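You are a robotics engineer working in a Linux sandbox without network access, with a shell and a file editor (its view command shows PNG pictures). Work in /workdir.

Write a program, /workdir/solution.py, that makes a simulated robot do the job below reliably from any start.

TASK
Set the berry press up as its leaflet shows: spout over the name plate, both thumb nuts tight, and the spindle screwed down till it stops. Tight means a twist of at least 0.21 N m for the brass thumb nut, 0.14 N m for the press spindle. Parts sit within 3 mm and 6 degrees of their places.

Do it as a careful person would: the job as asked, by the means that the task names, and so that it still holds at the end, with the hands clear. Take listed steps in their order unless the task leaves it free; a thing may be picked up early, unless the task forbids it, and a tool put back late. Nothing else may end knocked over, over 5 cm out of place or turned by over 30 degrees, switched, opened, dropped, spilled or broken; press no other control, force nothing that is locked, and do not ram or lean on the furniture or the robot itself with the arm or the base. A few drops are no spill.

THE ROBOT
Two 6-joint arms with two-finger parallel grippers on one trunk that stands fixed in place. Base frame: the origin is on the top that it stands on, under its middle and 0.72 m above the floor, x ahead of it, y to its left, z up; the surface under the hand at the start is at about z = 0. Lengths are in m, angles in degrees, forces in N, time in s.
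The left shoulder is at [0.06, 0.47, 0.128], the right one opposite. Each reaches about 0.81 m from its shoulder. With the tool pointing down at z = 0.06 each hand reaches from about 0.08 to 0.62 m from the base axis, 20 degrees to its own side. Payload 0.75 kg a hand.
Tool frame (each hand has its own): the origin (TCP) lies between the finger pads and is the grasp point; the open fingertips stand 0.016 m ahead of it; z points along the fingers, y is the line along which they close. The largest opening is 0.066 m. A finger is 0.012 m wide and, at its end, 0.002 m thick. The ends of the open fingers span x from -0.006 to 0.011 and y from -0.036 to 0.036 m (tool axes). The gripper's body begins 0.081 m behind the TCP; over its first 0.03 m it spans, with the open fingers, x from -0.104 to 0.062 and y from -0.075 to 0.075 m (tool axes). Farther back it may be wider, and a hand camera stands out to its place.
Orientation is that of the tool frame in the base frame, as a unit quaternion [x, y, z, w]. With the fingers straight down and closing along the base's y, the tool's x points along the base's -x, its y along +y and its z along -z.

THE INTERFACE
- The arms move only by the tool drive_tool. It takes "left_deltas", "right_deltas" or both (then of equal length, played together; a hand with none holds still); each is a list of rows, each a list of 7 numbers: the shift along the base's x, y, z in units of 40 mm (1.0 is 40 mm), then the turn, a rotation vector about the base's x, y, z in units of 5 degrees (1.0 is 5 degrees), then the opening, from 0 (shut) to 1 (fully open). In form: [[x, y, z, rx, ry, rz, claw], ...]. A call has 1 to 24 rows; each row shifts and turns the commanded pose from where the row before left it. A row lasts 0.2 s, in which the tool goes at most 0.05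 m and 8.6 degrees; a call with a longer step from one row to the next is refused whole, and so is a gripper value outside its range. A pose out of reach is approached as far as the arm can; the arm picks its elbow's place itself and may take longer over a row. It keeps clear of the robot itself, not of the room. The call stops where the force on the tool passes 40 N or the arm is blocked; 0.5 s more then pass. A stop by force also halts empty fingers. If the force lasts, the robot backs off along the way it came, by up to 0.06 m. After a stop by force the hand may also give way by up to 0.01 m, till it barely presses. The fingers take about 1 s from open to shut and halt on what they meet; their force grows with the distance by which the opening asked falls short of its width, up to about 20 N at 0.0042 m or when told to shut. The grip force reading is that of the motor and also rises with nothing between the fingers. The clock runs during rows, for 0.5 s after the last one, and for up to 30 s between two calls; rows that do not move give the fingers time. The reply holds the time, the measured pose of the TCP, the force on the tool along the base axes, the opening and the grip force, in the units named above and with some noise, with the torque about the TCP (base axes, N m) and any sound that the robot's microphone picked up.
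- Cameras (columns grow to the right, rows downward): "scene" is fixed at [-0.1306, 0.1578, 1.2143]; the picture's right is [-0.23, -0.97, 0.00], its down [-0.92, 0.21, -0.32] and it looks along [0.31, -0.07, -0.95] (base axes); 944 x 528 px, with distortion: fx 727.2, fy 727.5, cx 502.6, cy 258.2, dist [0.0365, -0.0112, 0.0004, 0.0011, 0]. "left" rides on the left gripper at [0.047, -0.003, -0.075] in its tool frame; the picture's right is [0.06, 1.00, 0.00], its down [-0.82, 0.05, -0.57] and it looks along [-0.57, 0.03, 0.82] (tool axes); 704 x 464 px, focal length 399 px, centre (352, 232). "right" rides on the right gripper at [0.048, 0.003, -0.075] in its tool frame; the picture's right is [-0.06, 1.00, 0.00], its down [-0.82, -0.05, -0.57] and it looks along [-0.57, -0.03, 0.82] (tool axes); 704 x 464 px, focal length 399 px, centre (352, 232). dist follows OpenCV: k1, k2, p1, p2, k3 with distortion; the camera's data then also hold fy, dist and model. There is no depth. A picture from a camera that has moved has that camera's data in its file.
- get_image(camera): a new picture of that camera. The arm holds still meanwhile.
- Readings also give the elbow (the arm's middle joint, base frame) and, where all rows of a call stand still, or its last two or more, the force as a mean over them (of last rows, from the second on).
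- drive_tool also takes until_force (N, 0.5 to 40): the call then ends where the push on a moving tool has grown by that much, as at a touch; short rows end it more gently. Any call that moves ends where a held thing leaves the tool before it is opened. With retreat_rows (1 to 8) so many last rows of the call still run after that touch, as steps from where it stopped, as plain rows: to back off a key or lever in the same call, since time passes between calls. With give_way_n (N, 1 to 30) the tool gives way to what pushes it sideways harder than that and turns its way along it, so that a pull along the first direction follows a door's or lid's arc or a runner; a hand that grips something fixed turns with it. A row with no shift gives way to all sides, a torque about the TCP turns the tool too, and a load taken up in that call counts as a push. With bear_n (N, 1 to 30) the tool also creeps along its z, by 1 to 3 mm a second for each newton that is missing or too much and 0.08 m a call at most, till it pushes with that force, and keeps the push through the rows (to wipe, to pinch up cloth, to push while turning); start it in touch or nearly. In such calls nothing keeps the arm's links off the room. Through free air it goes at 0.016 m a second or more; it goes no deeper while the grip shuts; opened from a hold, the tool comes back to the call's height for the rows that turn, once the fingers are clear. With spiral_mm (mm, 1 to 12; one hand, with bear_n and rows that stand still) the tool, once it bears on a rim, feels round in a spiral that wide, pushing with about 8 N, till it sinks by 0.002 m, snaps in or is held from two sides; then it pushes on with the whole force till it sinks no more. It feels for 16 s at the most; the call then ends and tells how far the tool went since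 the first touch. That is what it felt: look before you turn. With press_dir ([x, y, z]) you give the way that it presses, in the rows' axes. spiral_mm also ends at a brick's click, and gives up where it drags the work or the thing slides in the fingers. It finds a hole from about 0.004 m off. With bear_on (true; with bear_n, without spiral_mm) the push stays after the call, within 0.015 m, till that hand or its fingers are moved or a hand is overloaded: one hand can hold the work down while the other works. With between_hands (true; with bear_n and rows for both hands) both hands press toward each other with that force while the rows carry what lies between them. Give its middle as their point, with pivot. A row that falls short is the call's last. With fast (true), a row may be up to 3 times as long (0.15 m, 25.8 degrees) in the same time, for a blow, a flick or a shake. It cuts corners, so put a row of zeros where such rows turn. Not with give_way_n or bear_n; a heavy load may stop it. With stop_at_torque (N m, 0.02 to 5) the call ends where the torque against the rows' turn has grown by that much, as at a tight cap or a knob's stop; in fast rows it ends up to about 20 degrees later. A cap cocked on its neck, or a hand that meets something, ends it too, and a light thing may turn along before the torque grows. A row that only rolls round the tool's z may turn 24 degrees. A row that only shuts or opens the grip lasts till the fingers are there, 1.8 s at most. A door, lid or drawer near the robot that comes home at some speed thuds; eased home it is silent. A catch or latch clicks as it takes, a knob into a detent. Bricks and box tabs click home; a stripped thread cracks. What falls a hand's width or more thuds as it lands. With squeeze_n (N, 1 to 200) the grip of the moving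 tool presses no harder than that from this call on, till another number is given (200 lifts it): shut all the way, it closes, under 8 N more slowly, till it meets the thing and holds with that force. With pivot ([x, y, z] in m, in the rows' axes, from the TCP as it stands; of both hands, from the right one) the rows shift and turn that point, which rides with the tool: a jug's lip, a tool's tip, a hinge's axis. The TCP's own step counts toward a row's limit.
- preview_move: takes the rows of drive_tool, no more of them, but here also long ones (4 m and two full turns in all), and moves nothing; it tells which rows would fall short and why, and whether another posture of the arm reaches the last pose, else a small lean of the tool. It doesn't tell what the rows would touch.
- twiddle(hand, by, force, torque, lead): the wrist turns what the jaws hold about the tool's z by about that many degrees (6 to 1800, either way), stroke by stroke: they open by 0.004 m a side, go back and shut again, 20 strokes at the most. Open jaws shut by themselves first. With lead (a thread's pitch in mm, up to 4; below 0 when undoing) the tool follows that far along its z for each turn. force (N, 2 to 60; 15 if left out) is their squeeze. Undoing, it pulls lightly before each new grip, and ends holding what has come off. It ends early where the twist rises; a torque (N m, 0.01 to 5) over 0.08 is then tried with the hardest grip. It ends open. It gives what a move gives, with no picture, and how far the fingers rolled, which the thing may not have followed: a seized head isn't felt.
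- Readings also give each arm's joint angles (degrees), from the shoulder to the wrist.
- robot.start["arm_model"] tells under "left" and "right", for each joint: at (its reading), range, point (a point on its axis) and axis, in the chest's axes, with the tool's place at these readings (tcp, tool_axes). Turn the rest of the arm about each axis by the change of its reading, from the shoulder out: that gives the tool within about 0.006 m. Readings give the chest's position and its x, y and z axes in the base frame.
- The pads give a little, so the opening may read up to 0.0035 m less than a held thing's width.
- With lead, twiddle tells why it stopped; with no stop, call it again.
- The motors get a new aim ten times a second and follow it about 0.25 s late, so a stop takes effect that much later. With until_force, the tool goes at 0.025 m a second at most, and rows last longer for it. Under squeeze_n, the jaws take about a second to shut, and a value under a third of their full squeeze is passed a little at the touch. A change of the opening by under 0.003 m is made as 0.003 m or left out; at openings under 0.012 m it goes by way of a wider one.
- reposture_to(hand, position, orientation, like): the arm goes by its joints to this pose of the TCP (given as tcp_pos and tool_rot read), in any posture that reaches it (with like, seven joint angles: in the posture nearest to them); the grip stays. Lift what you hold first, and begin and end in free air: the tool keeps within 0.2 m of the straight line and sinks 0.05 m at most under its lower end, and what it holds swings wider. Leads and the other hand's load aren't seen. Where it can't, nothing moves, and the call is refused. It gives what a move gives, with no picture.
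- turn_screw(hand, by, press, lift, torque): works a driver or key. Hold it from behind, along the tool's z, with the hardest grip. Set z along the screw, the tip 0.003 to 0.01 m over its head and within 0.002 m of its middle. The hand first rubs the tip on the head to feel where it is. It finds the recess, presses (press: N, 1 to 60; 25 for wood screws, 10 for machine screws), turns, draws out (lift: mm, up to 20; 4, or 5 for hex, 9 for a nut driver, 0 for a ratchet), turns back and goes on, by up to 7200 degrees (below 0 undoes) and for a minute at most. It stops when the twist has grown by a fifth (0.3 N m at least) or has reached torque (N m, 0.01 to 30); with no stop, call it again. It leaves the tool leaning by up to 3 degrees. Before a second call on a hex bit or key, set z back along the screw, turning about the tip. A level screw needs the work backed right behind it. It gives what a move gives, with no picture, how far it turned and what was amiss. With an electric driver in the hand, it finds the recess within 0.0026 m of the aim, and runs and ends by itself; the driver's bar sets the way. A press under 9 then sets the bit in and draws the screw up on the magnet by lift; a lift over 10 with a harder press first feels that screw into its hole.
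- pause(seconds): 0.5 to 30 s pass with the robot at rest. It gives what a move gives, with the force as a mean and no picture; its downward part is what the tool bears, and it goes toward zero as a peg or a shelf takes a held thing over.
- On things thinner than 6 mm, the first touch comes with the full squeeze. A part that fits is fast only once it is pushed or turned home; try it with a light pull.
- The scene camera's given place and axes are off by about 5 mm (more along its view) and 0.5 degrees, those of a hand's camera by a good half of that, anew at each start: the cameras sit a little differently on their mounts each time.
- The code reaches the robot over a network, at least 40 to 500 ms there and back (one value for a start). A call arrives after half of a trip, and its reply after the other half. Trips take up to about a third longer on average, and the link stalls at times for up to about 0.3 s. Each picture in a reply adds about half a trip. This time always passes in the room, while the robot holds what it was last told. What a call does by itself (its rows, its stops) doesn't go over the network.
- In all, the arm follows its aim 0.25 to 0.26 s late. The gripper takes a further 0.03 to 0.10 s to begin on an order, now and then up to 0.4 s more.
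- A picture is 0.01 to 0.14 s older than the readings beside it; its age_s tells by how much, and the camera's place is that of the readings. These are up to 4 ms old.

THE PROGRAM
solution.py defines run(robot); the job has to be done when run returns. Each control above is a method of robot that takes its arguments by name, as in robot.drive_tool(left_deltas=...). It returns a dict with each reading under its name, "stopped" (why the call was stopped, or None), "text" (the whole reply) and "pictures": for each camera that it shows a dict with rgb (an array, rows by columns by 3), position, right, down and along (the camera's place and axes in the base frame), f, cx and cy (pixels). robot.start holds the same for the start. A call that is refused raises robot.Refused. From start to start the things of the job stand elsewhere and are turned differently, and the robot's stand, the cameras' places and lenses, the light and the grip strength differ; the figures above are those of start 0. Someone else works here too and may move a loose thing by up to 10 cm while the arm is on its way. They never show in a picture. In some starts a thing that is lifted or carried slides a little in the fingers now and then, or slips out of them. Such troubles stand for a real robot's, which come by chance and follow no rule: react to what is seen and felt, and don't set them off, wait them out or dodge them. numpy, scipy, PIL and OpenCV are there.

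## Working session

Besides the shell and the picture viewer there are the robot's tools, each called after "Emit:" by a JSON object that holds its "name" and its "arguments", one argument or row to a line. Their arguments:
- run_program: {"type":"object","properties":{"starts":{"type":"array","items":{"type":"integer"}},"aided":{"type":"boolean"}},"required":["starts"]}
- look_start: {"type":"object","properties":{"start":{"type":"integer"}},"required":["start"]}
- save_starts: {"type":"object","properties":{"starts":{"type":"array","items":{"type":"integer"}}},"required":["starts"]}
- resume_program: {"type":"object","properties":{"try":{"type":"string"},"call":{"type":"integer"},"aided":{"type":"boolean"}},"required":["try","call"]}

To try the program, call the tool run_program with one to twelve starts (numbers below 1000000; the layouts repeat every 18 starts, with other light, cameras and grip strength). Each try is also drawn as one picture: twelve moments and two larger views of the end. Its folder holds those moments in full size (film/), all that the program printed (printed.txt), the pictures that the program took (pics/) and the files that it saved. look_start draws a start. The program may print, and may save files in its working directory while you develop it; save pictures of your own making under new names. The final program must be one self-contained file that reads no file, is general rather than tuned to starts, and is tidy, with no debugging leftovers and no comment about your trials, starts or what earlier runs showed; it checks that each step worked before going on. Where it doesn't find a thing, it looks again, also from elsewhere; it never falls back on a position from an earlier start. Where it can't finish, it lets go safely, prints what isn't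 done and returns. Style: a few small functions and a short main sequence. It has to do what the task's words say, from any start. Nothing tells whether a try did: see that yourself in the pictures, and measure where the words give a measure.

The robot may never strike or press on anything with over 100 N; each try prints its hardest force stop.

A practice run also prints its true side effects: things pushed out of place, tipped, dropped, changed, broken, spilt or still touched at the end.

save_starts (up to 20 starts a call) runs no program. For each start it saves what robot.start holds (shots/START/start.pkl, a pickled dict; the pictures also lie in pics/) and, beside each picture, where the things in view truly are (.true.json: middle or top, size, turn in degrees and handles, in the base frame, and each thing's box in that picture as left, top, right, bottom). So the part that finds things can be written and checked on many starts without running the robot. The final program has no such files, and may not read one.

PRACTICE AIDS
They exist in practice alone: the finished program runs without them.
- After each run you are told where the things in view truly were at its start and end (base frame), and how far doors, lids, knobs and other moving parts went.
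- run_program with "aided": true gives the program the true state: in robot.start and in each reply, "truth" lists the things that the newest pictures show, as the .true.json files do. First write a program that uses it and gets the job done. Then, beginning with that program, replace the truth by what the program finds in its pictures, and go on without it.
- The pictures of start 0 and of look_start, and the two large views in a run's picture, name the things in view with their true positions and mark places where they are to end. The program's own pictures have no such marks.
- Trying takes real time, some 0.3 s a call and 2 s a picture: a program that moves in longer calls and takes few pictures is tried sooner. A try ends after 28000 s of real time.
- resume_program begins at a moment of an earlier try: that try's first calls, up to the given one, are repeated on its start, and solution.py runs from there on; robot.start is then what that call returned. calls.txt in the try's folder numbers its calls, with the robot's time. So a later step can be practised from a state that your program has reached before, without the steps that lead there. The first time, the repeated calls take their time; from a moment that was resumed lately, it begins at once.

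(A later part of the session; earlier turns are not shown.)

```bash
cd /workdir && cat src/c_vision.py src/d_parts.py
```

```text
# ---------------------------------------------------------------- pictures

def camera_pose(picture):
    axes = np.c_[picture["right"], picture["down"], picture["along"]]
    return frame(picture["position"], Rotation.from_matrix(axes).as_rotvec())


class View:
    """A picture with its camera's pose. Colours are relative to the table's wood, hidden pixels are NaN."""

    def __init__(self, picture, pose=None):
        self.picture = picture
        self.pose = camera_pose(picture) if pose is None else pose
        self.posts = np.zeros((0, 4))  # upright cylinders that block the view: x, y, radius, top
        rgb = picture["rgb"].astype(np.float32) + 4
        some = rgb[::4, ::4].reshape(-1, 3)
        red, green, blue = some.T
        woody = (red > 90) & (green > 0.68 * red) & (green < 0.97 * red) & (blue < 0.82 * green) & (blue > 0.35 * green)
        self.rgb = rgb / np.median(some[woody] if woody.sum() > 100 else some, axis=0)

    def project(self, points, pose=None):
        pose, picture = self.pose if pose is None else pose, self.picture
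        local = (points - pose[:3, 3]) @ pose[:3, :3]
        flat = local[..., :2] / np.maximum(local[..., 2:], 0.004)
        if picture.get("dist") is not None:
            square = np.minimum((flat ** 2).sum(-1, keepdims=True), 1)
            flat = flat * (1 + picture["dist"][0] * square + picture["dist"][1] * square ** 2)
        return flat * picture["f"] + (picture["cx"] - 0.5, picture["cy"] - 0.5)

    def hide(self, hulls):
        mask = np.zeros(self.rgb.shape[:2], np.uint8)
        for hull in hulls:
            cv2.fillConvexPoly(mask, cv2.convexHull(self.project(hull).round().astype(np.int32)), 1)
        self.rgb = np.where(cv2.dilate(mask, np.ones((5, 5)))[..., None], np.float32("nan"), self.rgb)
        return self

    def screened(self, points):
        """Which points lie behind a post."""
        ray = self.pose[:3, 3] - points
        ray /= norm(ray[:, :2], axis=1, keepdims=True)
        toward = self.posts[:, :2] - points[:, None, :2]
        along = (toward * ray[:, None, :2]).sum(-1)
        half = np.sqrt(np.maximum(self.posts[:, 2] ** 2 - (toward ** 2).sum(-1) + along ** 2, 0))
        height = points[:, 2:] + np.maximum(along - half, 0.012) * ray[:, 2:]
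        return ((half > 0) & (along + half > 0.012) & (height < self.posts[:, 3])).any(1)

    def sample(self, pixels):
        u, v = np.clip(pixels, -9, 9999).astype(np.float32).transpose(2, 0, 1)
        return cv2.remap(self.rgb, u, v, cv2.INTER_LINEAR, borderValue=(np.nan,) * 3)


# An edge is a row of nine: its point, its direction, and the colour weights in which the side to its
# left, as the camera sees it, is higher. Weights of zero stand for any change of colour.
ANY, LIGHT, DARK = (0, 0, 0), (0.35, 0.35, 0.35), (-0.35, -0.35, -0.35)
GREEN, GREY, RED = (-1, 1, 0), (-0.6, 0, 0.6), (1, -1, 0)
WHITE, BROWN, BRASS = (0, 0, 0.7), (0.3, -0.8, -0.2), (0.2, 0, -1)


def line(start, end, count, colour=ANY):
    along = np.subtract(end, start)
    points = start + np.outer((np.arange(count) + 0.5) / count, along)
    return np.c_[points, np.tile([*along / norm(along), *colour], (count, 1))]


def arc(radius, z, count, colour=ANY, middle=0.0, half=np.pi, centre=(0, 0)):
    a = middle + half * ((2 * np.arange(count) + 1) / count - 1)
    return np.c_[centre[0] + radius * np.cos(a), centre[1] + radius * np.sin(a), np.full(count, z),
                 -np.sin(a), np.cos(a), np.tile([0, *colour], (count, 1))]


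def bearing(eye, centre=(0, 0)):
    return np.arctan2(eye[1] - centre[1], eye[0] - centre[0])


def near_arc(radius, z, eye, count, colour=ANY, half=1.2):
    return arc(radius, z, count, colour, bearing(eye), half)


def far_arc(radius, z, eye, count, colour=ANY, half=1.6):
    return arc(radius, z, count, colour, bearing(eye) + np.pi, half)


def flanks(radius, low, high, eye, count, colour=ANY, centre=(0, 0)):
    """The two outlines of an upright cylinder."""
    half = np.arccos(min(radius / norm(eye[:2] - centre), 1))
    right, left = (centre + radius * np.array([np.cos(a), np.sin(a)]) for a in bearing(eye, centre) + np.array([half, -half]))
    return np.r_[line((*right, low), (*right, high), count, colour), line((*left, high), (*left, low), count, colour)]


def prism(outline, low, high, eye, spacing, colour=ANY, inner=False):
    """The outline of an upright prism; with inner, also the top edges of the faces toward the eye."""
    edges = []
    for a, b in zip(outline, np.roll(outline, -1, axis=0)):
        count = int(norm(b - a) / spacing) + 1
        seen = (b[1] - a[1]) * (eye[0] - a[0]) > (b[0] - a[0]) * (eye[1] - a[1])
        edges.append(line((*a, low if seen else high), (*b, low if seen else high), count, colour))
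        if seen and inner:
            edges.append(line((*a, high), (*b, high), count))
    return np.vstack(edges)


def contrast(view, pose, edges, reach):
    """Each edge's pixel and normal, and the strength of its colour step at offsets along that normal."""
    pixels = view.project(carry(pose, edges[:, :3]))
    along = view.project(carry(pose, edges[:, :3] + 1e-4 * edges[:, 3:6])) - pixels
    along /= norm(along, axis=1, keepdims=True) + 1e-12
    normals = np.c_[-along[:, 1], along[:, 0]]
    offsets = np.arange(-reach - 2.5, reach + 2.6, 0.5)
    across = pixels[:, None] + offsets[:, None] * normals[:, None]
    profile = np.mean([view.sample(across + k * along[:, None]) for k in (-1, 0, 1)], axis=0)
    fall = -gaussian_filter1d(profile, 1.6, axis=1, order=1, truncate=3)[:, 5:-5]
    level = 0.4 + 0.6 * gaussian_filter1d(profile.mean(-1), 1.6, axis=1, truncate=3)[:, 5:-5]
    strength = np.where(edges[:, 6:].any(1)[:, None], (fall * edges[:, None, 6:]).sum(-1), 0.5 * norm(fall, axis=-1))
    strength[view.screened(carry(pose, edges[:, :3]))] = np.nan
    return pixels, normals, offsets[5:-5], strength / level


def match(view, pose, edges, reach):
    """The edges found within reach (pixels): their model points, pixels and normals, and how many were in sight."""
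    pixels, normals, offsets, strength = contrast(view, pose, edges, reach)
    in_sight = np.isfinite(strength[:, abs(offsets) < 1.1]).all(1)
    before, here, after = strength[:, :-2], strength[:, 1:-1], strength[:, 2:]
    peaks = np.where((here >= before) & (here > after), np.minimum(here, 0.06 + 0.1 * here), 0)
    best = np.arange(len(edges)), np.argmax(peaks * np.exp(-0.7 * (offsets[1:-1] / reach) ** 2), axis=1)
    found = in_sight & (peaks[best] > 0.008)
    before, here, after = before[best][found], here[best][found], after[best][found]
    shift = offsets[1:-1][best[1]][found] + 0.25 * (after - before) / (2 * here - before - after)
    return edges[found, :3], pixels[found] + shift[:, None] * normals[found], normals[found], in_sight.sum()


def misfit(view, pose, matched, camera=None):
    points, pixels, normals, _ = matched
    return ((view.project(carry(pose, points), camera) - pixels) * normals).sum(1)


# ---------------------------------------------------------------- the kit
# Each part's frame stands at the middle of its foot. The base's x points away from the name plate.

BASE_OUTLINE = np.array([(0.075, -0.109), (0.075, 0.109), (-0.03, 0.109), (-0.075, 0.05), (-0.075, -0.05), (-0.03, -0.109)])
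BASE_TOP, ROD_TOP, ROD_Y, ROD_RADIUS = 0.0215, 0.168, 0.088, 0.0039


def rod_edges(eye):
    return np.vstack([edges for rod in ((0, ROD_Y), (0, -ROD_Y)) for edges in (
        flanks(ROD_RADIUS, ROD_TOP - 0.014, ROD_TOP - 0.003, eye, 6, GREY, rod),
        arc(0.003, ROD_TOP, 4, GREY, bearing(eye, rod) + np.pi, 0.5, rod))])


def base_edges(eye):
    outline = prism(BASE_OUTLINE, 0, BASE_TOP, eye, 0.007, GREEN)
    name_plate = (outline[:, 0] < -0.074) & (outline[:, 2] == 0)
    return np.r_[outline[~name_plate], near_arc(0.0716, 0.028, eye, 16, LIGHT), rod_edges(eye)]


def pan_edges(eye):
    root, mouth = np.array([(-0.074, 0, 0.0177), (-0.096, 0, 0.0177)])
    side = np.cross(mouth - root, eye - root)
    side *= 0.0054 / norm(side)
    spout = np.r_[line(root + side, mouth + side, 12, WHITE), line(mouth - side, root - side, 12, WHITE)]
    return np.r_[arc(0.0669, 0.027, 48, WHITE), near_arc(0.0617, 0.0024, eye, 20, WHITE, 0.9), spout]


def drum_edges(eye):
    ends = [carry(spin(slat * 20 * DEG), [(0.046, side * 0.0068, 0.075), (0.05, side * 0.0068, 0.075)][::-side])
            for slat in range(18) for side in (-1, 1)]
    rims = [line(*carry(spin(slat * 20 * DEG), [(0.0447, -0.006, 0.075), (0.0447, 0.006, 0.075)]), 3, DARK) for slat in range(18)]
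    hoops = [near_arc(0.0522, z, eye, 12, ANY, 0.7) for z in (0.067, 0.0585, 0.0155, 0.0095)]
    return np.vstack([line(*end, 1, LIGHT) for end in ends] + rims + hoops + [far_arc(0.0512, 0.075, eye, 24)])


def plate_edges(eye):
    return np.r_[far_arc(0.0435, 0.0098, eye, 30, BROWN), near_arc(0.0435, 0, eye, 20, BROWN),
                 near_arc(0.0435, 0.0098, eye, 16, LIGHT, 1.0), near_arc(0.0108, 0.0098, eye, 8, DARK)]


def block_edges(eye):
    steel, wood = oblong(0.014, 0.014), oblong(0.021, 0.021)
    return np.r_[prism(steel, 0.04, 0.04, eye, 0.003, GREY), prism(wood, 0, 0.0392, eye, 0.005, inner=True)]


def column_edges(eye):
    return np.r_[flanks(0.0098, 0.004, 0.108, eye, 18), near_arc(0.0098, 0.0003, eye, 10, ANY, 1.1),
                 arc(0.0044, 0.112, 14 * (eye[2] > 0.14), DARK), far_arc(0.0095, 0.112, eye, 8 * (eye[2] > 0.12), ANY, 1.2)]


def yoke_edges(eye):
    holes = [arc(0.0046, 0.016, 12, DARK, centre=(0, y)) for y in (-ROD_Y, ROD_Y)]
    return np.vstack([prism(oblong(0.015, 0.104), 0, 0.016, eye, 0.007, RED, inner=True), *holes])


def nut_edges(eye):
    return np.r_[far_arc(0.0143, 0.015, eye, 24, BRASS, 1.4), arc(0.0041, 0.015, 14, DARK),
                 near_arc(0.0146, 0.004, eye, 14, BRASS), flanks(0.0146, 0.005, 0.013, eye, 4, BRASS)]


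def spindle_edges(eye):
    lobes = circle(0.0238 + 0.0016 * np.cos(8 * np.linspace(0, 2 * np.pi, 48, endpoint=False)), 48)
    return prism(lobes, 0.073, 0.085, eye, 1, DARK)


# A tint gives the ranges of red over green, blue over green, and green, as logarithms relative to the wood.
ALL = (-9, 9)
BASE_GREEN, HOLDER_BLUE = ((-9, -0.35), (-9, 0.48), ALL), ((-9, -0.24), (0.42, 9), (-1.2, 0))
PAPER = ((-0.35, 0), (0.22, 0.7), (-0.4, 9))


PAD = np.array([0.003, 0, 0.005])  # the middle of the fingers' hold, in the tool frame


def pinch(point, lean_deg, yaw=0.0, roll=0.0):
    return frame(point, (0, 0, yaw)) @ frame(turn=(roll, 0, 0)) @ tool((0, 0, 0), 0, lean_deg * DEG) @ frame(-PAD)


def wall_grips(radius, z, slope, angles_deg):
    return [spin(angle * DEG) @ pinch((radius, 0, z), lean, side * np.pi / 2, side * slope)
            for lean in (15, 25, 5, 35) for angle in angles_deg for side in (-1, 1)]


@dataclass(eq=False)
class Part:
    name: str
    edges: Callable
    tint: tuple
    face: np.ndarray  # the outline of the patch that has this tint
    face_z: float
    period: float  # it looks the same when turned by this
    posts: list  # upright cylinders that cover it: x, y, radius, top
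    grips: list  # tool poses in its frame, the preferred ones first
    width: float  # between the fingers
    entry: float  # how far above its seat it meets what guides it
    slack: float  # how far off the middle it may be there
    rest: float = 0.0  # the height of its foot as it is laid out

    @property
    def yaws(self):
        """The turns among which its own is sought."""
        return [0] if self.period == ROUND else np.arange(0, self.period, min(self.period / 5, 5 * DEG))


ROUND = 15 * DEG
PAN = Part("pan", pan_edges, PAPER, circle(0.063), 0.02, 360 * DEG, [(0, 0, 0.067, 0.027), (-0.085, 0, 0.015, 0.02)],
           wall_grips(0.0642, 0.022, 12 * DEG, [a for a in range(-135, 136, 15) if a % 60 != 30]), 0.004, 0.008, 0.001)
DRUM = Part("drum", drum_edges, ((0.7, 9), ALL, (-9, -1.3)), circle(0.04), 0.055, 20 * DEG,
            [(x, y, 0.007, 0.075) for x, y in circle(0.048)], wall_grips(0.048, 0.066, 0, [0]), 0.007, 0.026, 0.001)
PLATE = Part("plate", plate_edges, ((0.15, 0.7), (-0.5, 0.2), (-1.3, -0.1)), circle(0.042), 0.01, ROUND,
             [(0, 0, 0.044, 0.01), (0, 0, 0.011, 0.036)], [pinch((0, 0, 0.027), lean) for lean in (15, 25, 5, 35)], 0.022, 0.027, 0.0008)
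BLOCK = Part("block", block_edges, ((-0.45, -0.03), (0.2, 0.9), ALL), circle(0.012), 0.04, 90 * DEG, [(0, 0, 0.028, 0.04)],
             [pinch((0, 0, 0.028), lean) for lean in (15, 25, 5, 35)], 0.042, 0.027, 0.0008)
COLUMN = Part("column", column_edges, ((0.05, 0.9), ALL, ALL), circle(0.009), 0.112, ROUND, [(0, 0, 0.01, 0.112)],
              [pinch((0, 0, 0.095), lean) for lean in (25, 35, 45)], 0.02, 0.1465, 0.0005, 0.026)
YOKE = Part("yoke", yoke_edges, ((0.7, 9), ALL, ALL), oblong(0.015, 0.104), 0.016, 180 * DEG,
            [(0, y, 0.02, 0.02) for y in np.linspace(-0.09, 0.09, 7)],
            [pinch((0, 0, 0.014), lean, np.pi / 2) for lean in (10, 20, 30)], 0.03, 0.0345, 0.0005)
NUT = Part("nut", nut_edges, ((-0.1, 0.7), (-9, -0.3), ALL), circle(0.013), 0.013, ROUND, [(0, 0, 0.015, 0.015)],
           [pinch((-0.002, 0, 0.0145), 0)], 0.029, 0.004, 0.0005)
SPINDLE = Part("spindle", spindle_edges, ((-0.45, 0.1), (0.1, 0.9), (-9, -0.5)), circle(0.023), 0.082, 45 * DEG,
               [(0, 0, 0.026, 0.086)], [pinch((-0.002, 0, 0.076), 0, 22.5 * DEG)], 0.047, 0.004, 0.0006, 0.004)
BASE_POSTS = [(0, 0, 0.076, 0.028), (0.022, 0.058, 0.06, 0.022), (0.022, -0.058, 0.06, 0.022),
              (0, ROD_Y, 0.005, ROD_TOP), (0, -ROD_Y, 0.005, ROD_TOP)]
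HOLDER_POSTS = [(0, y, 0.04, 0.026) for y in np.linspace(-0.08, 0.08, 5)] + [(0, y, 0.005, 0.046) for y in (-0.075, -0.015, 0.015, 0.075)]
```

```bash
cd /workdir && cat src/e_find.py src/f_plan.py src/g_task.py
```

```text
# ---------------------------------------------------------------- finding things

CAMERA_SPREAD = [0.001] * 3 + [0.25 * DEG] * 3
CELL = 0.002
GRID = np.stack(np.meshgrid(np.arange(-0.12, 0.66, CELL), np.arange(-0.7, 0.7, CELL), indexing="ij"), -1)


def likeness(views, z, tint):
    """How much each cell of the plane at height z looks like the tint, as the mean over the views that show it."""
    plane = np.dstack([GRID, np.full(GRID.shape[:2], z)])
    red, green, blue = np.log([view.sample(view.project(plane)) for view in views]).transpose(3, 0, 1, 2)
    alike = 1
    for value, (low, high) in zip((red - green, blue - green, green), tint):
        alike = alike * np.clip(0.5 + np.minimum(value - low, high - value) / 0.12, 0, 1)
    return np.nansum(alike, axis=0) / np.maximum(np.isfinite(alike).sum(0), 1)


def stamp(outline, yaw, half):
    cells = carry(spin(yaw), np.c_[outline, 0 * outline[:, 0]])[:, 1::-1] / CELL + half
    return cv2.fillPoly(np.zeros((2 * half + 1,) * 2, np.float32), [(cells * 16).round().astype(np.int32)], 1, shift=4)


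def patches(alike, outline, yaws=(0,), count=1, zone=True):
    """The poses within the zone at which a patch of this outline stands out most, each with its score."""
    scores = []
    for yaw in yaws:
        inside = stamp(outline, yaw, int(norm(outline, axis=1).max() / CELL) + 8)
        border = cv2.dilate(inside, np.ones((11, 11))) - cv2.dilate(inside, np.ones((3, 3)))
        scores.append(cv2.filter2D(np.float32(alike), -1, inside / inside.sum() - border / border.sum()))
    best, turn = np.max(scores, axis=0) * zone, np.argmax(scores, axis=0)
    found = []
    for _ in range(count):
        cell = np.unravel_index(best.argmax(), best.shape)
        found.append((frame((*GRID[cell], 0), (0, 0, yaws[turn[cell]])), best[cell]))
        best[norm(GRID - GRID[cell], axis=-1) < 0.015 + abs(outline).max()] = -1
    return found


def evidence(edges, views, pose, reach=0.0):
    """How clearly the edges in sight show at this pose, from 0 to 1."""
    seen = [np.full(12, 0.015)]
    for view in views:
        eye = carry(inv(pose), view.pose[:3, 3])
        strength = contrast(view, pose, edges(eye), max(1, round(reach * view.picture["f"] / norm(eye))))[3]
        seen.append(strength[np.isfinite(strength).all(1)].max(1))
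    return np.clip(np.concatenate(seen) / 0.035, 0, 1).mean()


def refine(edges, views, pose, about, spread, reach=0.005, base=None):
    """Fits a pose to its edges; spread is how far it may shift and turn in the frame about.

    Given the base's pose, the cameras are corrected too, so that the part is measured against the base.
    """
    def unpack(x):
        cameras = [view.pose @ frame(c[:3], c[3:]) for view, c in zip(views, np.resize(x[6:], (len(views), 6)))]
        things = [(edges, about @ frame(x[:3], x[3:6]) @ inv(about) @ pose)] + [(base_edges, base)] * (base is not None)
        return [(view, camera, *thing) for thing in things for view, camera in zip(views, cameras)]

    def residuals(x):
        return np.concatenate([misfit(view, at, found, camera) for (view, camera, _, at), found in zip(unpack(x), matches)])

    spread = np.r_[spread, np.tile(CAMERA_SPREAD, len(views) * (base is not None))]
    x = np.zeros(len(spread))
    for share in (1, 0.6, 0.35, 0.2):
        matches = []
        for view, camera, model, at in unpack(x):
            eye = carry(inv(at), camera[:3, 3])
            matches.append(match(view, view.pose @ inv(camera) @ at, model(eye), max(2.5, share * reach * view.picture["f"] / norm(eye))))
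        x = solve(residuals, x, spread, noise=0.6 + 2.5 * share, rounds=2)
    for view, camera, _, at in unpack(x)[:len(views)]:
        view.pose = camera
    return at


def locate(edges, views, guesses, spread, about=None):
    """Refines the most promising guesses; gives the best pose and its evidence."""
    guesses = sorted(guesses, key=lambda pose: -evidence(edges, views, pose, 0.002))[:4]
    poses = [refine(edges, views, pose, pose if about is None else about, np.array(spread)) for pose in guesses]
    return max(((pose, evidence(edges, views, pose)) for pose in poses), key=lambda found: found[1])


def around(pose, reach, step, yaws=(0,)):
    shifts = np.arange(-reach, reach + step / 2, step)
    return [frame((x, y, 0)) @ pose @ spin(yaw) for x in shifts for y in shifts for yaw in yaws]


def standing(part, views, pose, reach=0.004):
    """Fits a part that stands upright about here, turned any way."""
    spread = (0.01, 0.01, 0.0012, 0.002, 0.002, 0.1)
    pose, _ = locate(part.edges, views, around(pose, reach, 0.003), spread)
    return locate(part.edges, views, around(pose, 0, 1, part.yaws), spread)


def search(part, views, zone):
    """The places in the zone where such a part seems to stand, the likeliest first."""
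    found = []
    alike = likeness(views, part.rest + part.face_z, part.tint)
    for pose, score in patches(alike, part.face, part.yaws if part is YOKE else (0,), 6, zone):
        if score > 0.25:
            pose = raised(pose, part.rest)
            pose, clear = standing(part, sorted(views, key=lambda view: -evidence(part.edges, [view], pose, 0.004))[:3], pose)
            found.append((pose, score, clear))
    return sorted(found, key=lambda entry: -0.5 * entry[1] - entry[2])


def rough_base(view, yaws):
    return patches(likeness([view], 0.018, BASE_GREEN), BASE_OUTLINE, yaws)[0]


def fingertip_edges():
    """The outline of the open fingertips in the tool frame."""
    edges = []
    for side in (-1, 1):
        far, near, back = (np.array([x, side * y, TIP]) for x, y in ((-0.0012, 0.033), (0.0087, 0.033), (0.0087, 0.035)))
        for ends in ((far + np.outer((0.015, 0.002), (-0.165, 0, -1))), far + np.outer((0.15, 0.85), near - far),
                     back + np.outer((0.002, 0.015), (0.266, side * 0.2, -1))):
            edges.append(line(*ends[::-side], 6, DARK))
    return np.vstack(edges)


def finger_view(views):
    """The median of a hand's pictures, in which the room is washed out and the dark fingers stay."""
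    view = View(dict(views[0].picture, rgb=np.median([v.picture["rgb"] for v in views], axis=0)))
    view.rgb = np.clip(view.rgb.mean(-1, keepdims=True), 0.35, 0.5).repeat(3, axis=-1)
    return view


def calibrate(arms, views, base):
    """Fits the joint offsets, the camera mounts and the base's pose to pictures of the base and the fingertips."""
    per_arm = np.r_[np.array([1, 1, 1, 3, 3, 4]) * DEG, [0.003] * 3, [0.3 * DEG] * 3, 0.002, 0.002, 0.003, [0.35 * DEG] * 2]
    spread = np.r_[0.05, 0.05, 0.2, per_arm, per_arm]
    fingers = [finger_view([view for taker, view in views if taker is arm]) for arm in arms]

    def adopt(x):
        for arm, view, own in zip(arms, fingers, x[3:].reshape(2, -1)):
            arm.offsets, arm.mount = own[:6].copy(), frame(own[6:9], own[9:12])
            arm.stand = frame(arm.shoulder + own[12:15], (*own[15:], 0)) @ frame(-arm.shoulder)
            view.pose = arm.lens @ arm.mount
        for arm, view in views:
            view.pose = arm.camera(view.picture)
        return base @ frame((x[0], x[1], 0), (0, 0, x[2]))

    def residuals(x):
        pose = adopt(x)
        return np.concatenate([misfit(view, pose, found) for (_, view), found in zip(views, matches)]
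                              + [misfit(view, np.eye(4), found) for view, found in zip(fingers, tips)])

    x = np.zeros(len(spread))
    adopt(x)
    seen_at = [rough_base(view, heading(base) + np.arange(-12, 13, 2) * DEG)[0] for _, view in views]
    for reach in (12, 8, 5, 3, 2.5):
        matches = [match(view, pose, base_edges(carry(inv(pose), view.pose[:3, 3])), reach)
                   for (_, view), pose in zip(views, seen_at)]
        tips = [match(view, np.eye(4), fingertip_edges(), 2.5 * reach) for view in fingers]
        x = solve(residuals, x, spread, noise=reach / 4, rounds=8 if reach > 8 else 3)
        seen_at = [adopt(x)] * len(views)
    return seen_at[0], (abs(residuals(x)) < 1).sum() / sum(found[3] for found in matches + tips)


# ---------------------------------------------------------------- planning
# Obstacles are posts: upright cylinders given as x, y, radius, top.

TRAVEL = 0.215  # an empty hand at this height passes over the press
CARRY = ROD_TOP + 0.017  # so does a part with its foot at this height
MAST = (0, 0, 0.04, 1.2)


def posts_at(pose, posts):
    posts = np.array(posts, float)
    return np.c_[carry(pose, posts[:, :3] * (1, 1, 0))[:, :2], posts[:, 2], posts[:, 3] + pose[2, 3]]


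def leaflet_posts(views):
    """Posts that rise steeply from the border of each large white area."""
    white = cv2.morphologyEx(np.uint8(likeness(views, 0, PAPER) > 0.5), cv2.MORPH_OPEN, np.ones((7, 7)))
    sheets = np.zeros_like(white)
    for contour in cv2.findContours(white, cv2.RETR_EXTERNAL, cv2.CHAIN_APPROX_SIMPLE)[0]:
        if cv2.contourArea(contour) * CELL ** 2 > 0.025:
            cv2.fillConvexPoly(sheets, cv2.convexHull(contour), 1)
    depth = cv2.distanceTransform(sheets, cv2.DIST_L2, 5)[::8, ::8] * CELL
    near = (depth > 0) & (depth < 0.08)
    return np.c_[GRID[::8, ::8][near], np.full(near.sum(), 0.005), np.minimum(4.5 * depth[near], 0.27)]


def hand_balls(width):
    """Balls that cover the hand, as x, y, z, radius in the tool frame."""
    finger = np.array([(0.003, 0.001, 0.012, 0.005), (0.002, 0.002, 0, 0.007), (0.001, 0.004, -0.016, 0.011),
                       (0, 0.008, -0.036, 0.017), (0, 0.018, -0.062, 0.026)]) + (0, width / 2, 0, 0)
    side = np.r_[finger, [(0, 0.055, -0.098, 0.026)]]
    body = [(0.047, 0, -0.088, 0.03), (-0.05, 0, -0.115, 0.032), (-0.08, 0, -0.115, 0.028),
            (0, 0, -0.11, 0.035), (0, 0, -0.155, 0.04), (0, 0, -0.2, 0.045)]
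    return np.r_[side, side * (1, -1, 1, 1), body]


def gaps(balls, posts):
    """How far each ball is from the nearest post."""
    aside = norm(balls[:, None, :2] - posts[:, :2], axis=-1) - posts[:, 2]
    above = balls[:, 2:3] - posts[:, 3]
    return np.where((aside > 0) & (above > 0), np.hypot(aside, above), np.maximum(aside, above)).min(1) - balls[:, 3]


def strain(arm, pose):
    """Grows steeply as the pose nears the limits of the arm's joints."""
    q = arm.joints(inv(arm.stand) @ pose)
    room = np.minimum(q - arm.offsets - JOINT_LOW, JOINT_HIGH - q + arm.offsets)
    return np.exp(-np.maximum(room, -0.3) / (4 * DEG)).sum() + 1e3 * norm(arm.stand @ arm.forward(q) - pose)


def risk(arm, pose, width, posts):
    """Grows steeply as hand or forearm near a post."""
    balls = hand_balls(width)
    q = arm.aim(pose)
    elbow, wrist = carry(frame(arm.shoulder, (0, 0, q[0])) @ frame(turn=(0, q[1], 0)), (0, 0, arm.links[0])), carry(pose, (0, 0, -0.2))
    forearm = np.c_[np.linspace(wrist, elbow, 7)[1:], np.full(6, 0.035)]
    return np.exp(-np.maximum(gaps(np.r_[np.c_[carry(pose, balls[:, :3]), balls[:, 3]], forearm], posts), -0.03) / 0.006).sum()


def best_turn(arm, part, pose, grip, width, posts):
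    """Among the turns that leave the part looking the same, the one best to reach: its cost and the part's pose."""
    options = []
    for yaw in np.arange(0, 2 * np.pi - 1e-6, part.period):
        hand = pose @ spin(yaw) @ grip
        cost = strain(arm, hand) + strain(arm, raised(hand, max(CARRY - pose[2, 3], 0.01)))
        cost += 0.03 * wrap(heading(hand) - arm.azimuth(hand[:3, 3])) ** 2
        options.append((cost + (risk(arm, hand, width, posts) if cost < 20 else 1e3), pose @ spin(yaw)))
    return min(options, key=lambda option: option[0])


def plan(arm, part, pose, seat, posts):
    """The grip that suits both places best, with the part's pose and its seat turned to go with it."""
    options = []
    for rank, grip in enumerate(part.grips):
        (picking, at), (placing, home) = (best_turn(arm, part, p, grip, part.width + 0.016, posts) for p in (pose, seat))
        options.append((picking + placing + 0.6 * rank / len(part.grips), grip, at, home))
    return min(options, key=lambda option: option[0])


# ---------------------------------------------------------------- the work

UPRIGHT = (0.006, 0.006, 0.003, 0.5 * DEG, 0.5 * DEG, 5 * DEG)  # how far a standing part may be from where it was seen
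IN_HAND = (0.004, 0.0015, 0.004, 2.5 * DEG, 6 * DEG, 2.5 * DEG)  # the same for a held part, about the pads
FINE = (0.002, 0.002, 0.002, 2 * DEG, 2 * DEG, 3 * DEG)
SURVEYS = [(0.15, (-5, 30, 65, 100)), (0.25, (-15, 15, 45, 75))]  # reach of the hand and its swings in degrees


class Bench:
    """The arms, the press base, the parts set on it and the parts still loose."""

    def __init__(self, robot):
        self.robot = robot
        self.left, self.right = self.arms = Arm(robot, "left"), Arm(robot, "right")
        self.loose = {self.left: [PAN, DRUM, PLATE, BLOCK], self.right: [COLUMN, COLUMN, YOKE, NUT, NUT, SPINDLE]}
        self.base, self.placed = None, []

    def other(self, arm):
        return self.right if arm is self.left else self.left

    def posts(self):
        return np.vstack([MAST, posts_at(self.base, BASE_POSTS)] + [posts_at(pose, part.posts) for part, pose in self.placed])


def perch(arm, swing_deg=0, reach=0.15):
    swing = arm.inward * swing_deg * DEG
    return tool((*arm.shoulder[:2] + reach * np.array([np.cos(swing), np.sin(swing)]), 0.33), swing, -5 * DEG)


def travel(arm, goal, floor=TRAVEL):
    """Up to the floor, across and down."""
    if arm.pose[2, 3] < floor - 0.02:
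        arm.move(raised(arm.pose, floor - arm.pose[2, 3]))
    if goal[2, 3] < floor - 0.005:
        arm.move(raised(goal, floor - goal[2, 3]))
    arm.move(goal)


def look_from(arm, pose):
    travel(arm, pose)
    return arm.look()


def find_base(bench):
    """Finds the base in the scene picture, then calibrates both arms on it."""
    for arm in bench.arms:
        travel(arm, perch(arm))
    base, score = rough_base(View(bench.robot.get_image(camera="scene")["pictures"]["scene"]), np.arange(-40, 41, 2) * DEG)
    views = []
    for arm in bench.arms:
        views.append((arm, look_from(arm, perch(arm, 65))))
        for yaw, lean, distance in ((45, 20, 0.36), (30, 0, 0.3), (67, 0, 0.26), (150, 0, 0.28), (120, 0, 0.3), (90, 20, 0.36), (75, 35, 0.38)):
            pose = arm.facing(base[:3, 3] + (0, -0.03 * arm.inward, 0.06), arm.inward * yaw * DEG, lean * DEG, distance)
            views.append((arm, look_from(arm, raised(pose, max(0.225 - pose[2, 3], 0)))))
        travel(arm, perch(arm, 65))
    bench.base, share = calibrate(bench.arms, views, base)
    if share < 0.5:
        raise Trouble("the press base was not found")


def survey(bench, arm, reach, swings):
    """The loose parts on this arm's side, each with its pose, and the other obstacles there."""
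    swings = sorted(swings, reverse=arm.inward * arm.q[0] > 45 * DEG)
    views = [look_from(arm, perch(arm, swing, reach)) for swing in swings]
    distance = norm(GRID - arm.shoulder[:2], axis=-1)
    table = (distance > 0.11) & (distance < 0.62) & (abs(GRID[..., 1]) < 0.62) & (norm(GRID - bench.base[:2, 3], axis=-1) > 0.11)
    posts, found, zones = [leaflet_posts(views)], [], {}
    if arm is bench.right:
        holder, _ = patches(likeness(views, 0.026, HOLDER_BLUE), oblong(0.035, 0.11), np.arange(0, 180, 4) * DEG, 1, table)[0]
        posts.append(posts_at(holder, HOLDER_POSTS))
        zones[COLUMN] = zones[SPINDLE] = (abs((GRID - holder[:2, 3]) @ holder[:2, :2]) < (0.015, 0.1)).all(-1)
    for part in dict.fromkeys(bench.loose[arm]):
        seen = search(part, views, zones.get(part, table))[:bench.loose[arm].count(part)]
        found += [(part, pose) for pose, _, clear in seen if clear > 0.5]
    return found, np.vstack(posts)


def look_closely(arm, part, pose, posts):
    """The pose of a standing part, seen from above it."""
    target = carry(pose, (0, 0, 0.8 * part.face_z))
    eye = arm.facing(target, arm.azimuth(target), 0, 0.2)
    while eye[2, 3] < TRAVEL and risk(arm, eye, OPENING, posts) > 0.05:
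        eye = raised(eye, 0.02)
    pose, clear = standing(part, [look_from(arm, eye)], pose, 0.006)
    if clear < 0.55:
        raise Trouble(f"the {part.name} is not where it was seen")
    return pose


def pick(bench, arm, part, seat, attempt):
    """Finds and grips a part; gives its pose in the tool frame and its seat, turned to suit the grip."""
    found, posts = survey(bench, arm, *SURVEYS[attempt % 2])
    wanted = [pose for kind, pose in found if kind is part]
    if not wanted:
        raise Trouble(f"the {part.name} was not found")
    posts = np.vstack([posts, bench.posts()] + [posts_at(pose, kind.posts) for kind, pose in found if pose is not wanted[0]])
    pose = look_closely(arm, part, wanted[0], posts)
    _, grip, pose, seat = plan(arm, part, pose, seat, posts)
    travel(arm, raised(pose @ grip, 0.04), max(arm.pose[2, 3], (pose @ grip)[2, 3] + 0.05))
    seen, clear = locate(part.edges, [arm.look()], around(pose, 0.003, 0.003), UPRIGHT)
    if clear < 0.5:
        raise Trouble(f"the {part.name} is not under the hand")
    pose = frame(seen[:3, 3], (0, 0, heading(pose if part.period == ROUND else seen)))
    arm.grip(part.width + 0.018)
    arm.move(raised(pose @ grip, 0.024), 0.002)
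    arm.move(pose @ grip, 0.0012)
    held = inv(arm.pose) @ pose
    arm.grip(0)
    if not part.width - 0.005 < arm.width < part.width + 0.003:
        raise Trouble(f"the {part.name} is not between the fingers")
    return frame((0, inv(grip)[1, 3] - held[1, 3], 0)) @ held, seat


def watch(bench, arm, target):
    """Two pictures of a point on the press, taken by the idle hand."""
    idle = bench.other(arm)
    stations = [idle.facing(target, idle.inward * yaw * DEG, 25 * DEG, 0.28) for yaw in (40, 105)]
    views = [look_from(idle, station) for station in sorted(stations, key=lambda station: norm(station - idle.pose))]
    return [view.hide(carry(arm.pose, hull) for hull in finger_hulls(arm.width)) for view in views]


def measure(bench, arm, part, held):
    """The held part's pose in the tool frame, as the idle hand's camera sees it against the base."""
    views = watch(bench, arm, carry(arm.pose, held[:3, 3]))
    pads = arm.pose @ frame(PAD)
    guesses = [pads @ frame((x, 0, z), (0, sag, 0)) @ frame(-PAD) @ held
               for x, z, sag in itertools.product((0, -0.005, 0.005), (0, -0.004, 0.004), np.array([0, -6, 6]) * DEG)]
    pose, _ = locate(part.edges, views, guesses, IN_HAND, pads)
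    if part.period != ROUND:
        pose, _ = locate(part.edges, views, around(pose, 0, 1, np.arange(-3, 4) * min(part.period / 7, 5 * DEG)), FINE)
    pose = refine(part.edges, views, pose, pose, np.array(FINE), 0.003, bench.base)
    return inv(arm.pose) @ pose, evidence(part.edges, views, pose)


def offset(arm, held, seat):
    """Where the held part's foot is, seen from its seat."""
    return carry(inv(seat) @ arm.pose, held[:3, 3])


def lift(arm, height):
    """Straight up, in short steps at first."""
    start = arm.pose
    for rise in (0.008, 0.018, 0.03):
        arm.move(raised(start, min(rise, height)), tries=1)
    arm.move(raised(start, height))


def lower(arm, part, held, seat):
    """Down in short steps until the part sinks no more."""
    stalls = 0
    while stalls < 2:
        height = offset(arm, held, seat)[2]
        stride = 0.007 if abs(height - part.entry) < 0.015 or height < 0.02 else 0.014
        arm.move(raised(seat, max(height - stride, -0.008)) @ inv(held), tries=1)
        stalls = stalls + 1 if offset(arm, held, seat)[2] > height - 0.001 else 0
    arm.relax()


def set_down(bench, arm, part, held, seat):
    floor = max(CARRY - seat[2, 3], part.entry + 0.017)
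    lift(arm, floor - offset(arm, held, seat)[2])
    arm.move(raised(seat, floor) @ inv(held))
    held, _ = measure(bench, arm, part, held)
    for _ in range(4):
        arm.move(raised(seat, part.entry + 0.022) @ inv(held), 0.003)
        arm.move(raised(seat, part.entry + 0.012) @ inv(held), tries=1)
        held, _ = measure(bench, arm, part, held)
        lower(arm, part, held, seat)
        held, _ = measure(bench, arm, part, held)
        if offset(arm, held, seat)[2] < 0.004:
            return held
        lift(arm, part.entry + 0.015 - offset(arm, held, seat)[2])
    raise Trouble(f"the {part.name} does not go home")


def let_go(arm, part):
    arm.grip(part.width + 0.018)
    lift(arm, 0.05)
    arm.grip(OPENING)


def fit(bench, arm, part, seat):
    held, seat = pick(bench, arm, part, seat, 0)
    held = set_down(bench, arm, part, held, seat)
    pose = arm.pose @ held
    let_go(arm, part)
    views = watch(bench, arm, seat[:3, 3])
    pose = refine(part.edges, views, pose, pose, np.array(FINE), 0.004, bench.base)
    bench.loose[arm].remove(part)
    bench.placed.append((part, pose))
    return pose
```

```bash
cd /workdir && cat dev/dev.py dev/e1.py tmp/lib.py tmp/show.py tmp/fit.py tmp/t10.py
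```

```text
# ------------------------------------------------ dev harness
import pickle, sys, time
np.set_printoptions(precision=1, suppress=True, linewidth=200)
LOG = []
OUT = open('dev.txt', 'w')
class Spy:
    def __init__(self, robot, n=0):
        self.robot, self.start, self.n, self.clock, self.truth = robot, robot.start, n, 0, None
    def __getattr__(self, name):
        f = getattr(self.robot, name)
        def call(**kw):
            self.n += 1
            r = f(**kw); self.clock = r.get('clock', self.clock)
            if 'truth' in r: self.truth = r['truth']
            if r.get('stopped'): say('STOP', name, r['stopped'])
            if 'heard' in r['text'] or 'sound' in r['text']: say('SOUND', [l for l in r['text'].splitlines() if 'heard' in l or 'sound' in l])
            return r
        return call
SPY = [None]
def say(*a):
    print(f'[{SPY[0].n} {SPY[0].clock:.0f}s]', *a, file=OUT, flush=True)
def mm(pose):
    t = twist(pose); return np.r_[t[:3] * 1e3, t[3:] / DEG]
def spy_on(name, show):
    f = globals()[name]
    def g(*a, **k):
        r = f(*a, **k); show(r, *a, **k); return r
    globals()[name] = g
def keep(tag, part, views, pose, **kw):
    LOG.append(dict(tag=tag, n=SPY[0].n, part=part, pose=pose, views=[(v.picture, v.pose.copy(), np.packbits(np.isnan(v.rgb[..., 0]))) for v in views], **kw))
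NAMES = {p.edges: p.name for p in (PAN, DRUM, PLATE, BLOCK, COLUMN, YOKE, NUT, SPINDLE)}
PARTS = {p.name: p for p in (PAN, DRUM, PLATE, BLOCK, COLUMN, YOKE, NUT, SPINDLE)}
def _refine(r, edges, views, pose, about, spread, reach=0.005, base=None):
    if base is not None: keep('gauge', NAMES.get(edges), views, r, base=base, about=about)
spy_on('refine', _refine)
def _locate(r, edges, views, guesses, spread, about=None):
    if spread is UPRIGHT: keep('pre', NAMES[edges], views, r[0]); say('pre-grasp', mm(inv(guesses[len(guesses)//2]) @ r[0]), round(r[1], 2))
spy_on('locate', _locate)
spy_on('calibrate', lambda r, *a: say('calib', mm(r[0]), round(r[1], 2)))
spy_on('survey', lambda r, *a: say('survey', [(p.name, (q[:2, 3] * 1e3).round().tolist()) for p, q in r[0]]))
spy_on('plan', lambda r, arm, part, *a: say('plan', part.name, round(r[0], 2), 'tilt', round(180 - tilt(r[1]) / DEG), 'yaws', round(heading(r[2] @ r[1]) / DEG), round(heading(r[3] @ r[1]) / DEG)))
spy_on('measure', lambda r, bench, arm, part, held: say('measure', part.name, 'moved', mm(frame(-PAD) @ r[0] @ inv(held) @ frame(PAD)), 'at', mm(inv(bench.base) @ arm.pose @ r[0]), round(r[1], 2)))
def checkpoint(bench, **extra):
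    state = dict(base=bench.base, placed=[(p.name, q) for p, q in bench.placed], loose=[[p.name for p in bench.loose[a]] for a in bench.arms],
                 arms=[{k: v for k, v in a.__dict__.items() if k != 'robot'} for a in bench.arms], n=SPY[0].n, extra=extra)
    pickle.dump(state, open(f'state{SPY[0].n}.pkl', 'wb')); say('CHECKPOINT')
def begin(robot, path=None):
    if path is None:
        SPY[0] = Spy(robot); return Bench(SPY[0]), {}
    state = pickle.load(open(path, 'rb')); SPY[0] = Spy(robot, state['n'])
    bench = Bench.__new__(Bench); bench.robot = SPY[0]
    bench.left, bench.right = bench.arms = Arm.__new__(Arm), Arm.__new__(Arm)
    for a, d in zip(bench.arms, state['arms']): a.__dict__.update(d); a.robot = SPY[0]
    bench.base = state['base']; bench.placed = [(PARTS[n], q) for n, q in state['placed']]
    bench.loose = {a: [PARTS[n] for n in l] for a, l in zip(bench.arms, state['loose'])}
    return bench, state['extra']
def finish():
    pickle.dump(LOG, open('log.pkl', 'wb'))
def _lower(arm, part, held, seat, lower=lower):
    trace = []; step = arm.step
    def traced(*a, **k):
        r = step(*a, **k); trace.append('(%.1f %.1f %.1f)' % tuple(offset(arm, held, seat) * 1e3)); return r
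    arm.step = traced
    try: return lower(arm, part, held, seat)
    finally:
        del arm.step; say('lower', ' '.join(trace))
lower = _lower
spy_on('pick', lambda r, bench, arm, *a: say('gripped', arm.width))
spy_on('fit', lambda r, bench, arm, part, *a: (say('PLACED', part.name, mm(inv(bench.base) @ r)), checkpoint(bench)))
def run(robot):
    bench, X = begin(robot, '/workdir/runs/009_start0/state37.pkl')
    try:
        arm = bench.left
        def at(z, y=0): return bench.base @ frame((0, y, z))
        fit(bench, arm, PAN, at(BASE_TOP))
        fit(bench, arm, DRUM, at(0.0245))
        fit(bench, arm, PLATE, at(0.0725))
        fit(bench, arm, BLOCK, at(0.082))
    finally:
        finish()
import sys,pickle,time; sys.path.insert(0,'/workdir')
from solution import *
np.set_printoptions(precision=4, suppress=True, linewidth=200)
class R: pass
def load(run):
    D=pickle.load(open(f'/workdir/runs/{run}/log.pkl','rb')); r=R(); r.start=D['start']
    arms={s:Arm(r,s) for s in ('left','right')}
    for s,a in arms.items(): a.offsets,a.mount,a.stand=(*D['cal'][s],np.eye(4))[:3]
    for e in D['log']:
        if 'pic' in e:
            a=arms[e['side']]; v=View(e['pic'],a.camera(e['pic'])); v.hide(carry(v.pose@inv(a.lens@a.mount),h) for h in finger_hulls(e['width'])); e['view']=v
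    return D,arms
def crop(v,centre,half,size=400,pts=None,more=None,gamma=1):
    u=v.project(np.array(centre,float)); d=norm(np.array(centre)-v.pose[:3,3]); h=half/d*v.picture['f']; k=size/(2*h)
    sg=-1 if v.picture['rgb'].shape[1]==704 else 1
    M=np.array([[sg*k,0,size/2-sg*k*u[0]],[0,sg*k,size/2-sg*k*u[1]]])
    im=cv2.warpAffine(np.ascontiguousarray(v.picture['rgb'][...,::-1]),M,(size,size),flags=cv2.INTER_CUBIC)
    if gamma!=1: im=(255*(im/255.)**gamma).astype(np.uint8)
    if pts is not None:
        for q in v.project(pts): cv2.circle(im,tuple((16*(M@np.r_[q,1])).round().astype(int)),16,(255,0,255),-1,shift=4)
    if more is not None:
        for q in more: cv2.circle(im,tuple((16*(M@np.r_[q,1])).round().astype(int)),16,(255,255,0),-1,shift=4)
    return im
def sheet(ims,cols,out='/workdir/tmp/m.png'):
    ims=list(ims)
    while len(ims)%cols: ims.append(ims[0]*0)
    cv2.imwrite(out,np.vstack([np.hstack(ims[i:i+cols]) for i in range(0,len(ims),cols)]))
def label(im,t):
    cv2.putText(im,t,(3,14),0,.45,(255,0,0),1,cv2.LINE_AA); return im
PARTS={p.name:p for p in (PAN,DRUM,PLATE,BLOCK,COLUMN,YOKE,NUT,SPINDLE)}
def log(run): return pickle.load(open(f'/workdir/runs/{run}/log.pkl','rb'))
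def views_of(e):
    V=[]
    for pic,pose,m in e['views']:
        v=View(pic,pose); v.rgb[np.unpackbits(m).reshape(v.rgb.shape[:2])>0]=np.nan; V.append(v)
    return V
def mm(pose):
    t=twist(pose); return np.r_[t[:3]*1e3,t[3:]/DEG].round(1)
def shown(e,half=.1,size=460,mid=None):
    ims=[]; part=PARTS[e['part']]
    for v in views_of(e):
        P=carry(e['pose'],part.edges(carry(inv(e['pose']),v.pose[:3,3]))[:,:3]); more=None
        if 'base' in e: more=v.project(carry(e['base'],base_edges(carry(inv(e['base']),v.pose[:3,3]))[:,:3]))
        c=carry(e['pose'],(0,0,part.face_z/2 if mid is None else mid))
        w=View(dict(v.picture,rgb=np.where(np.isnan(v.rgb),v.picture['rgb']*.6+[60,0,0],v.picture['rgb']).astype(np.uint8)),v.pose)
        ims.append(label(crop(w,c,half,size,P,more),f"{e['tag']} {e['n']}"))
    return ims
exec(open('/workdir/tmp/lib.py').read())
# show.py run half size cols idx...
L=log(sys.argv[1])
if len(sys.argv)<3: print([(i,e['tag'],e['part'],e['n']) for i,e in enumerate(L)]); sys.exit()
import os
sheet([im for i in sys.argv[5:] for im in shown(L[int(i)],float(sys.argv[2]),int(sys.argv[3]),float(os.environ['MID']) if 'MID' in os.environ else None)],int(sys.argv[4]))
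exec(open('/workdir/tmp/lib.py').read())
def fit(model,p0,S,pspread=.003,spread=(.004,)*3+(3*DEG,)*2+(6*DEG,),reaches=(9,6,4,3,2.5,2.5)):
    """S: list of (views,pose). model(eye,p)."""
    p0=np.array(p0,float); n=len(p0); x=np.zeros(n+6*len(S)); sp=np.r_[np.full(n,pspread),np.tile(spread,len(S))]
    poses=lambda x:[s[1]@frame(d[:3],d[3:]) for s,d in zip(S,x[n:].reshape(-1,6))]
    for reach in reaches:
        M=[]
        for i,(s,P) in enumerate(zip(S,poses(x))):
            for v in s[0]:
                eye=carry(inv(P),v.pose[:3,3]); E=model(eye,p0+x[:n]); pts,px,nr,_=match(v,P,E,reach)
                idx=[int(np.argmin(norm(E[:,:3]-q,axis=1))) for q in pts]; M.append((i,v,eye,idx,px,nr))
        def res(x):
            Ps=poses(x); return np.concatenate([((v.project(carry(Ps[i],model(eye,p0+x[:n])[idx,:3]))-px)*nr).sum(1) for i,v,eye,idx,px,nr in M])
        x=solve(res,x,sp,reach/5,3)
    r=res(x); print('dims',((p0+x[:n])*1e3).round(2),'n',len(r),'inl',(abs(r)<.7).mean().round(2))
    return p0+x[:n],poses(x)
def overlay(model,p,S,Ps,half,size,mid,pick=None):
    ims=[]
    for s,P in zip(S,Ps):
        for v in s[0]: ims.append(crop(v,carry(P,mid),half,size,carry(P,model(carry(inv(P),v.pose[:3,3]),p)[:,:3])))
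    return ims if pick is None else [ims[i] for i in pick]
exec(open('/workdir/tmp/fit.py').read())
L=log('019_start0'); base=L[1]['base']; rods=posts_at(base,BASE_POSTS[-2:])
def drum(eye,p):
    Ro,w,Ri,Rt,Rh,h1,h2,h3,h4=p
    slats=[spin(k*22.5*DEG) for k in range(16)]
    facing=[s for s in slats if s[:2,0]@(eye[:2]-.05*s[:2,0])>.55*norm(eye)]
    sides=[line(*carry(s,[(Ro,sd*w,.02),(Ro,sd*w,.055)][::sd]),3,LIGHT) for s in facing for sd in(-1,1)]
    ends=[line(*carry(s,[(0.046,sd*w,.075),(0.05,sd*w,.075)][::-sd]),1,LIGHT) for s in slats for sd in(-1,1)]
    rims=[line(*carry(s,[(Ri,-0.006,0.075),(Ri,0.006,0.075)]),2,DARK) for s in slats]
    hoops=[near_arc(Rh,z,eye,14,c,1.0) for z,c in ((h1,WHITE),(h2,GREY),(h3,WHITE),(h4,GREY))]
    for h in hoops[::2]: h[:,6:]=-np.array(GREY)
    return np.vstack(sides+ends+rims+hoops+[far_arc(Rt,.075,eye,24)])
S=[]
for i in (6,7,8,9):
    V=views_of(L[i])
    for v in V: v.posts=np.r_[rods,posts_at(L[4]['pose'],PAN.posts)]
    S.append((V,L[i]['pose']))
S.append((views_of(L[5]),L[5]['pose']))

p0=[.051,.008,.0447,.0512,.0522,.067,.0595,.0165,.009]
for k,(V,P) in enumerate(S):
    ev=[evidence(lambda e:drum(e,p0),V,P@spin(y*DEG),.001) for y in range(-10,13,2)]; print(np.round(ev,2))
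    S[k]=(V,P@spin((-10+2*np.argmax(ev))*DEG))
p,Ps=fit(drum,p0,S,.001,reaches=(5,4,3,2.5,2.5))
for P,s in zip(Ps,S): print(mm(inv(base)@P),mm(inv(s[1])@P))
sheet(overlay(drum,p,S,Ps,.06,690,(0,0,.04),[1,6]),2)
```

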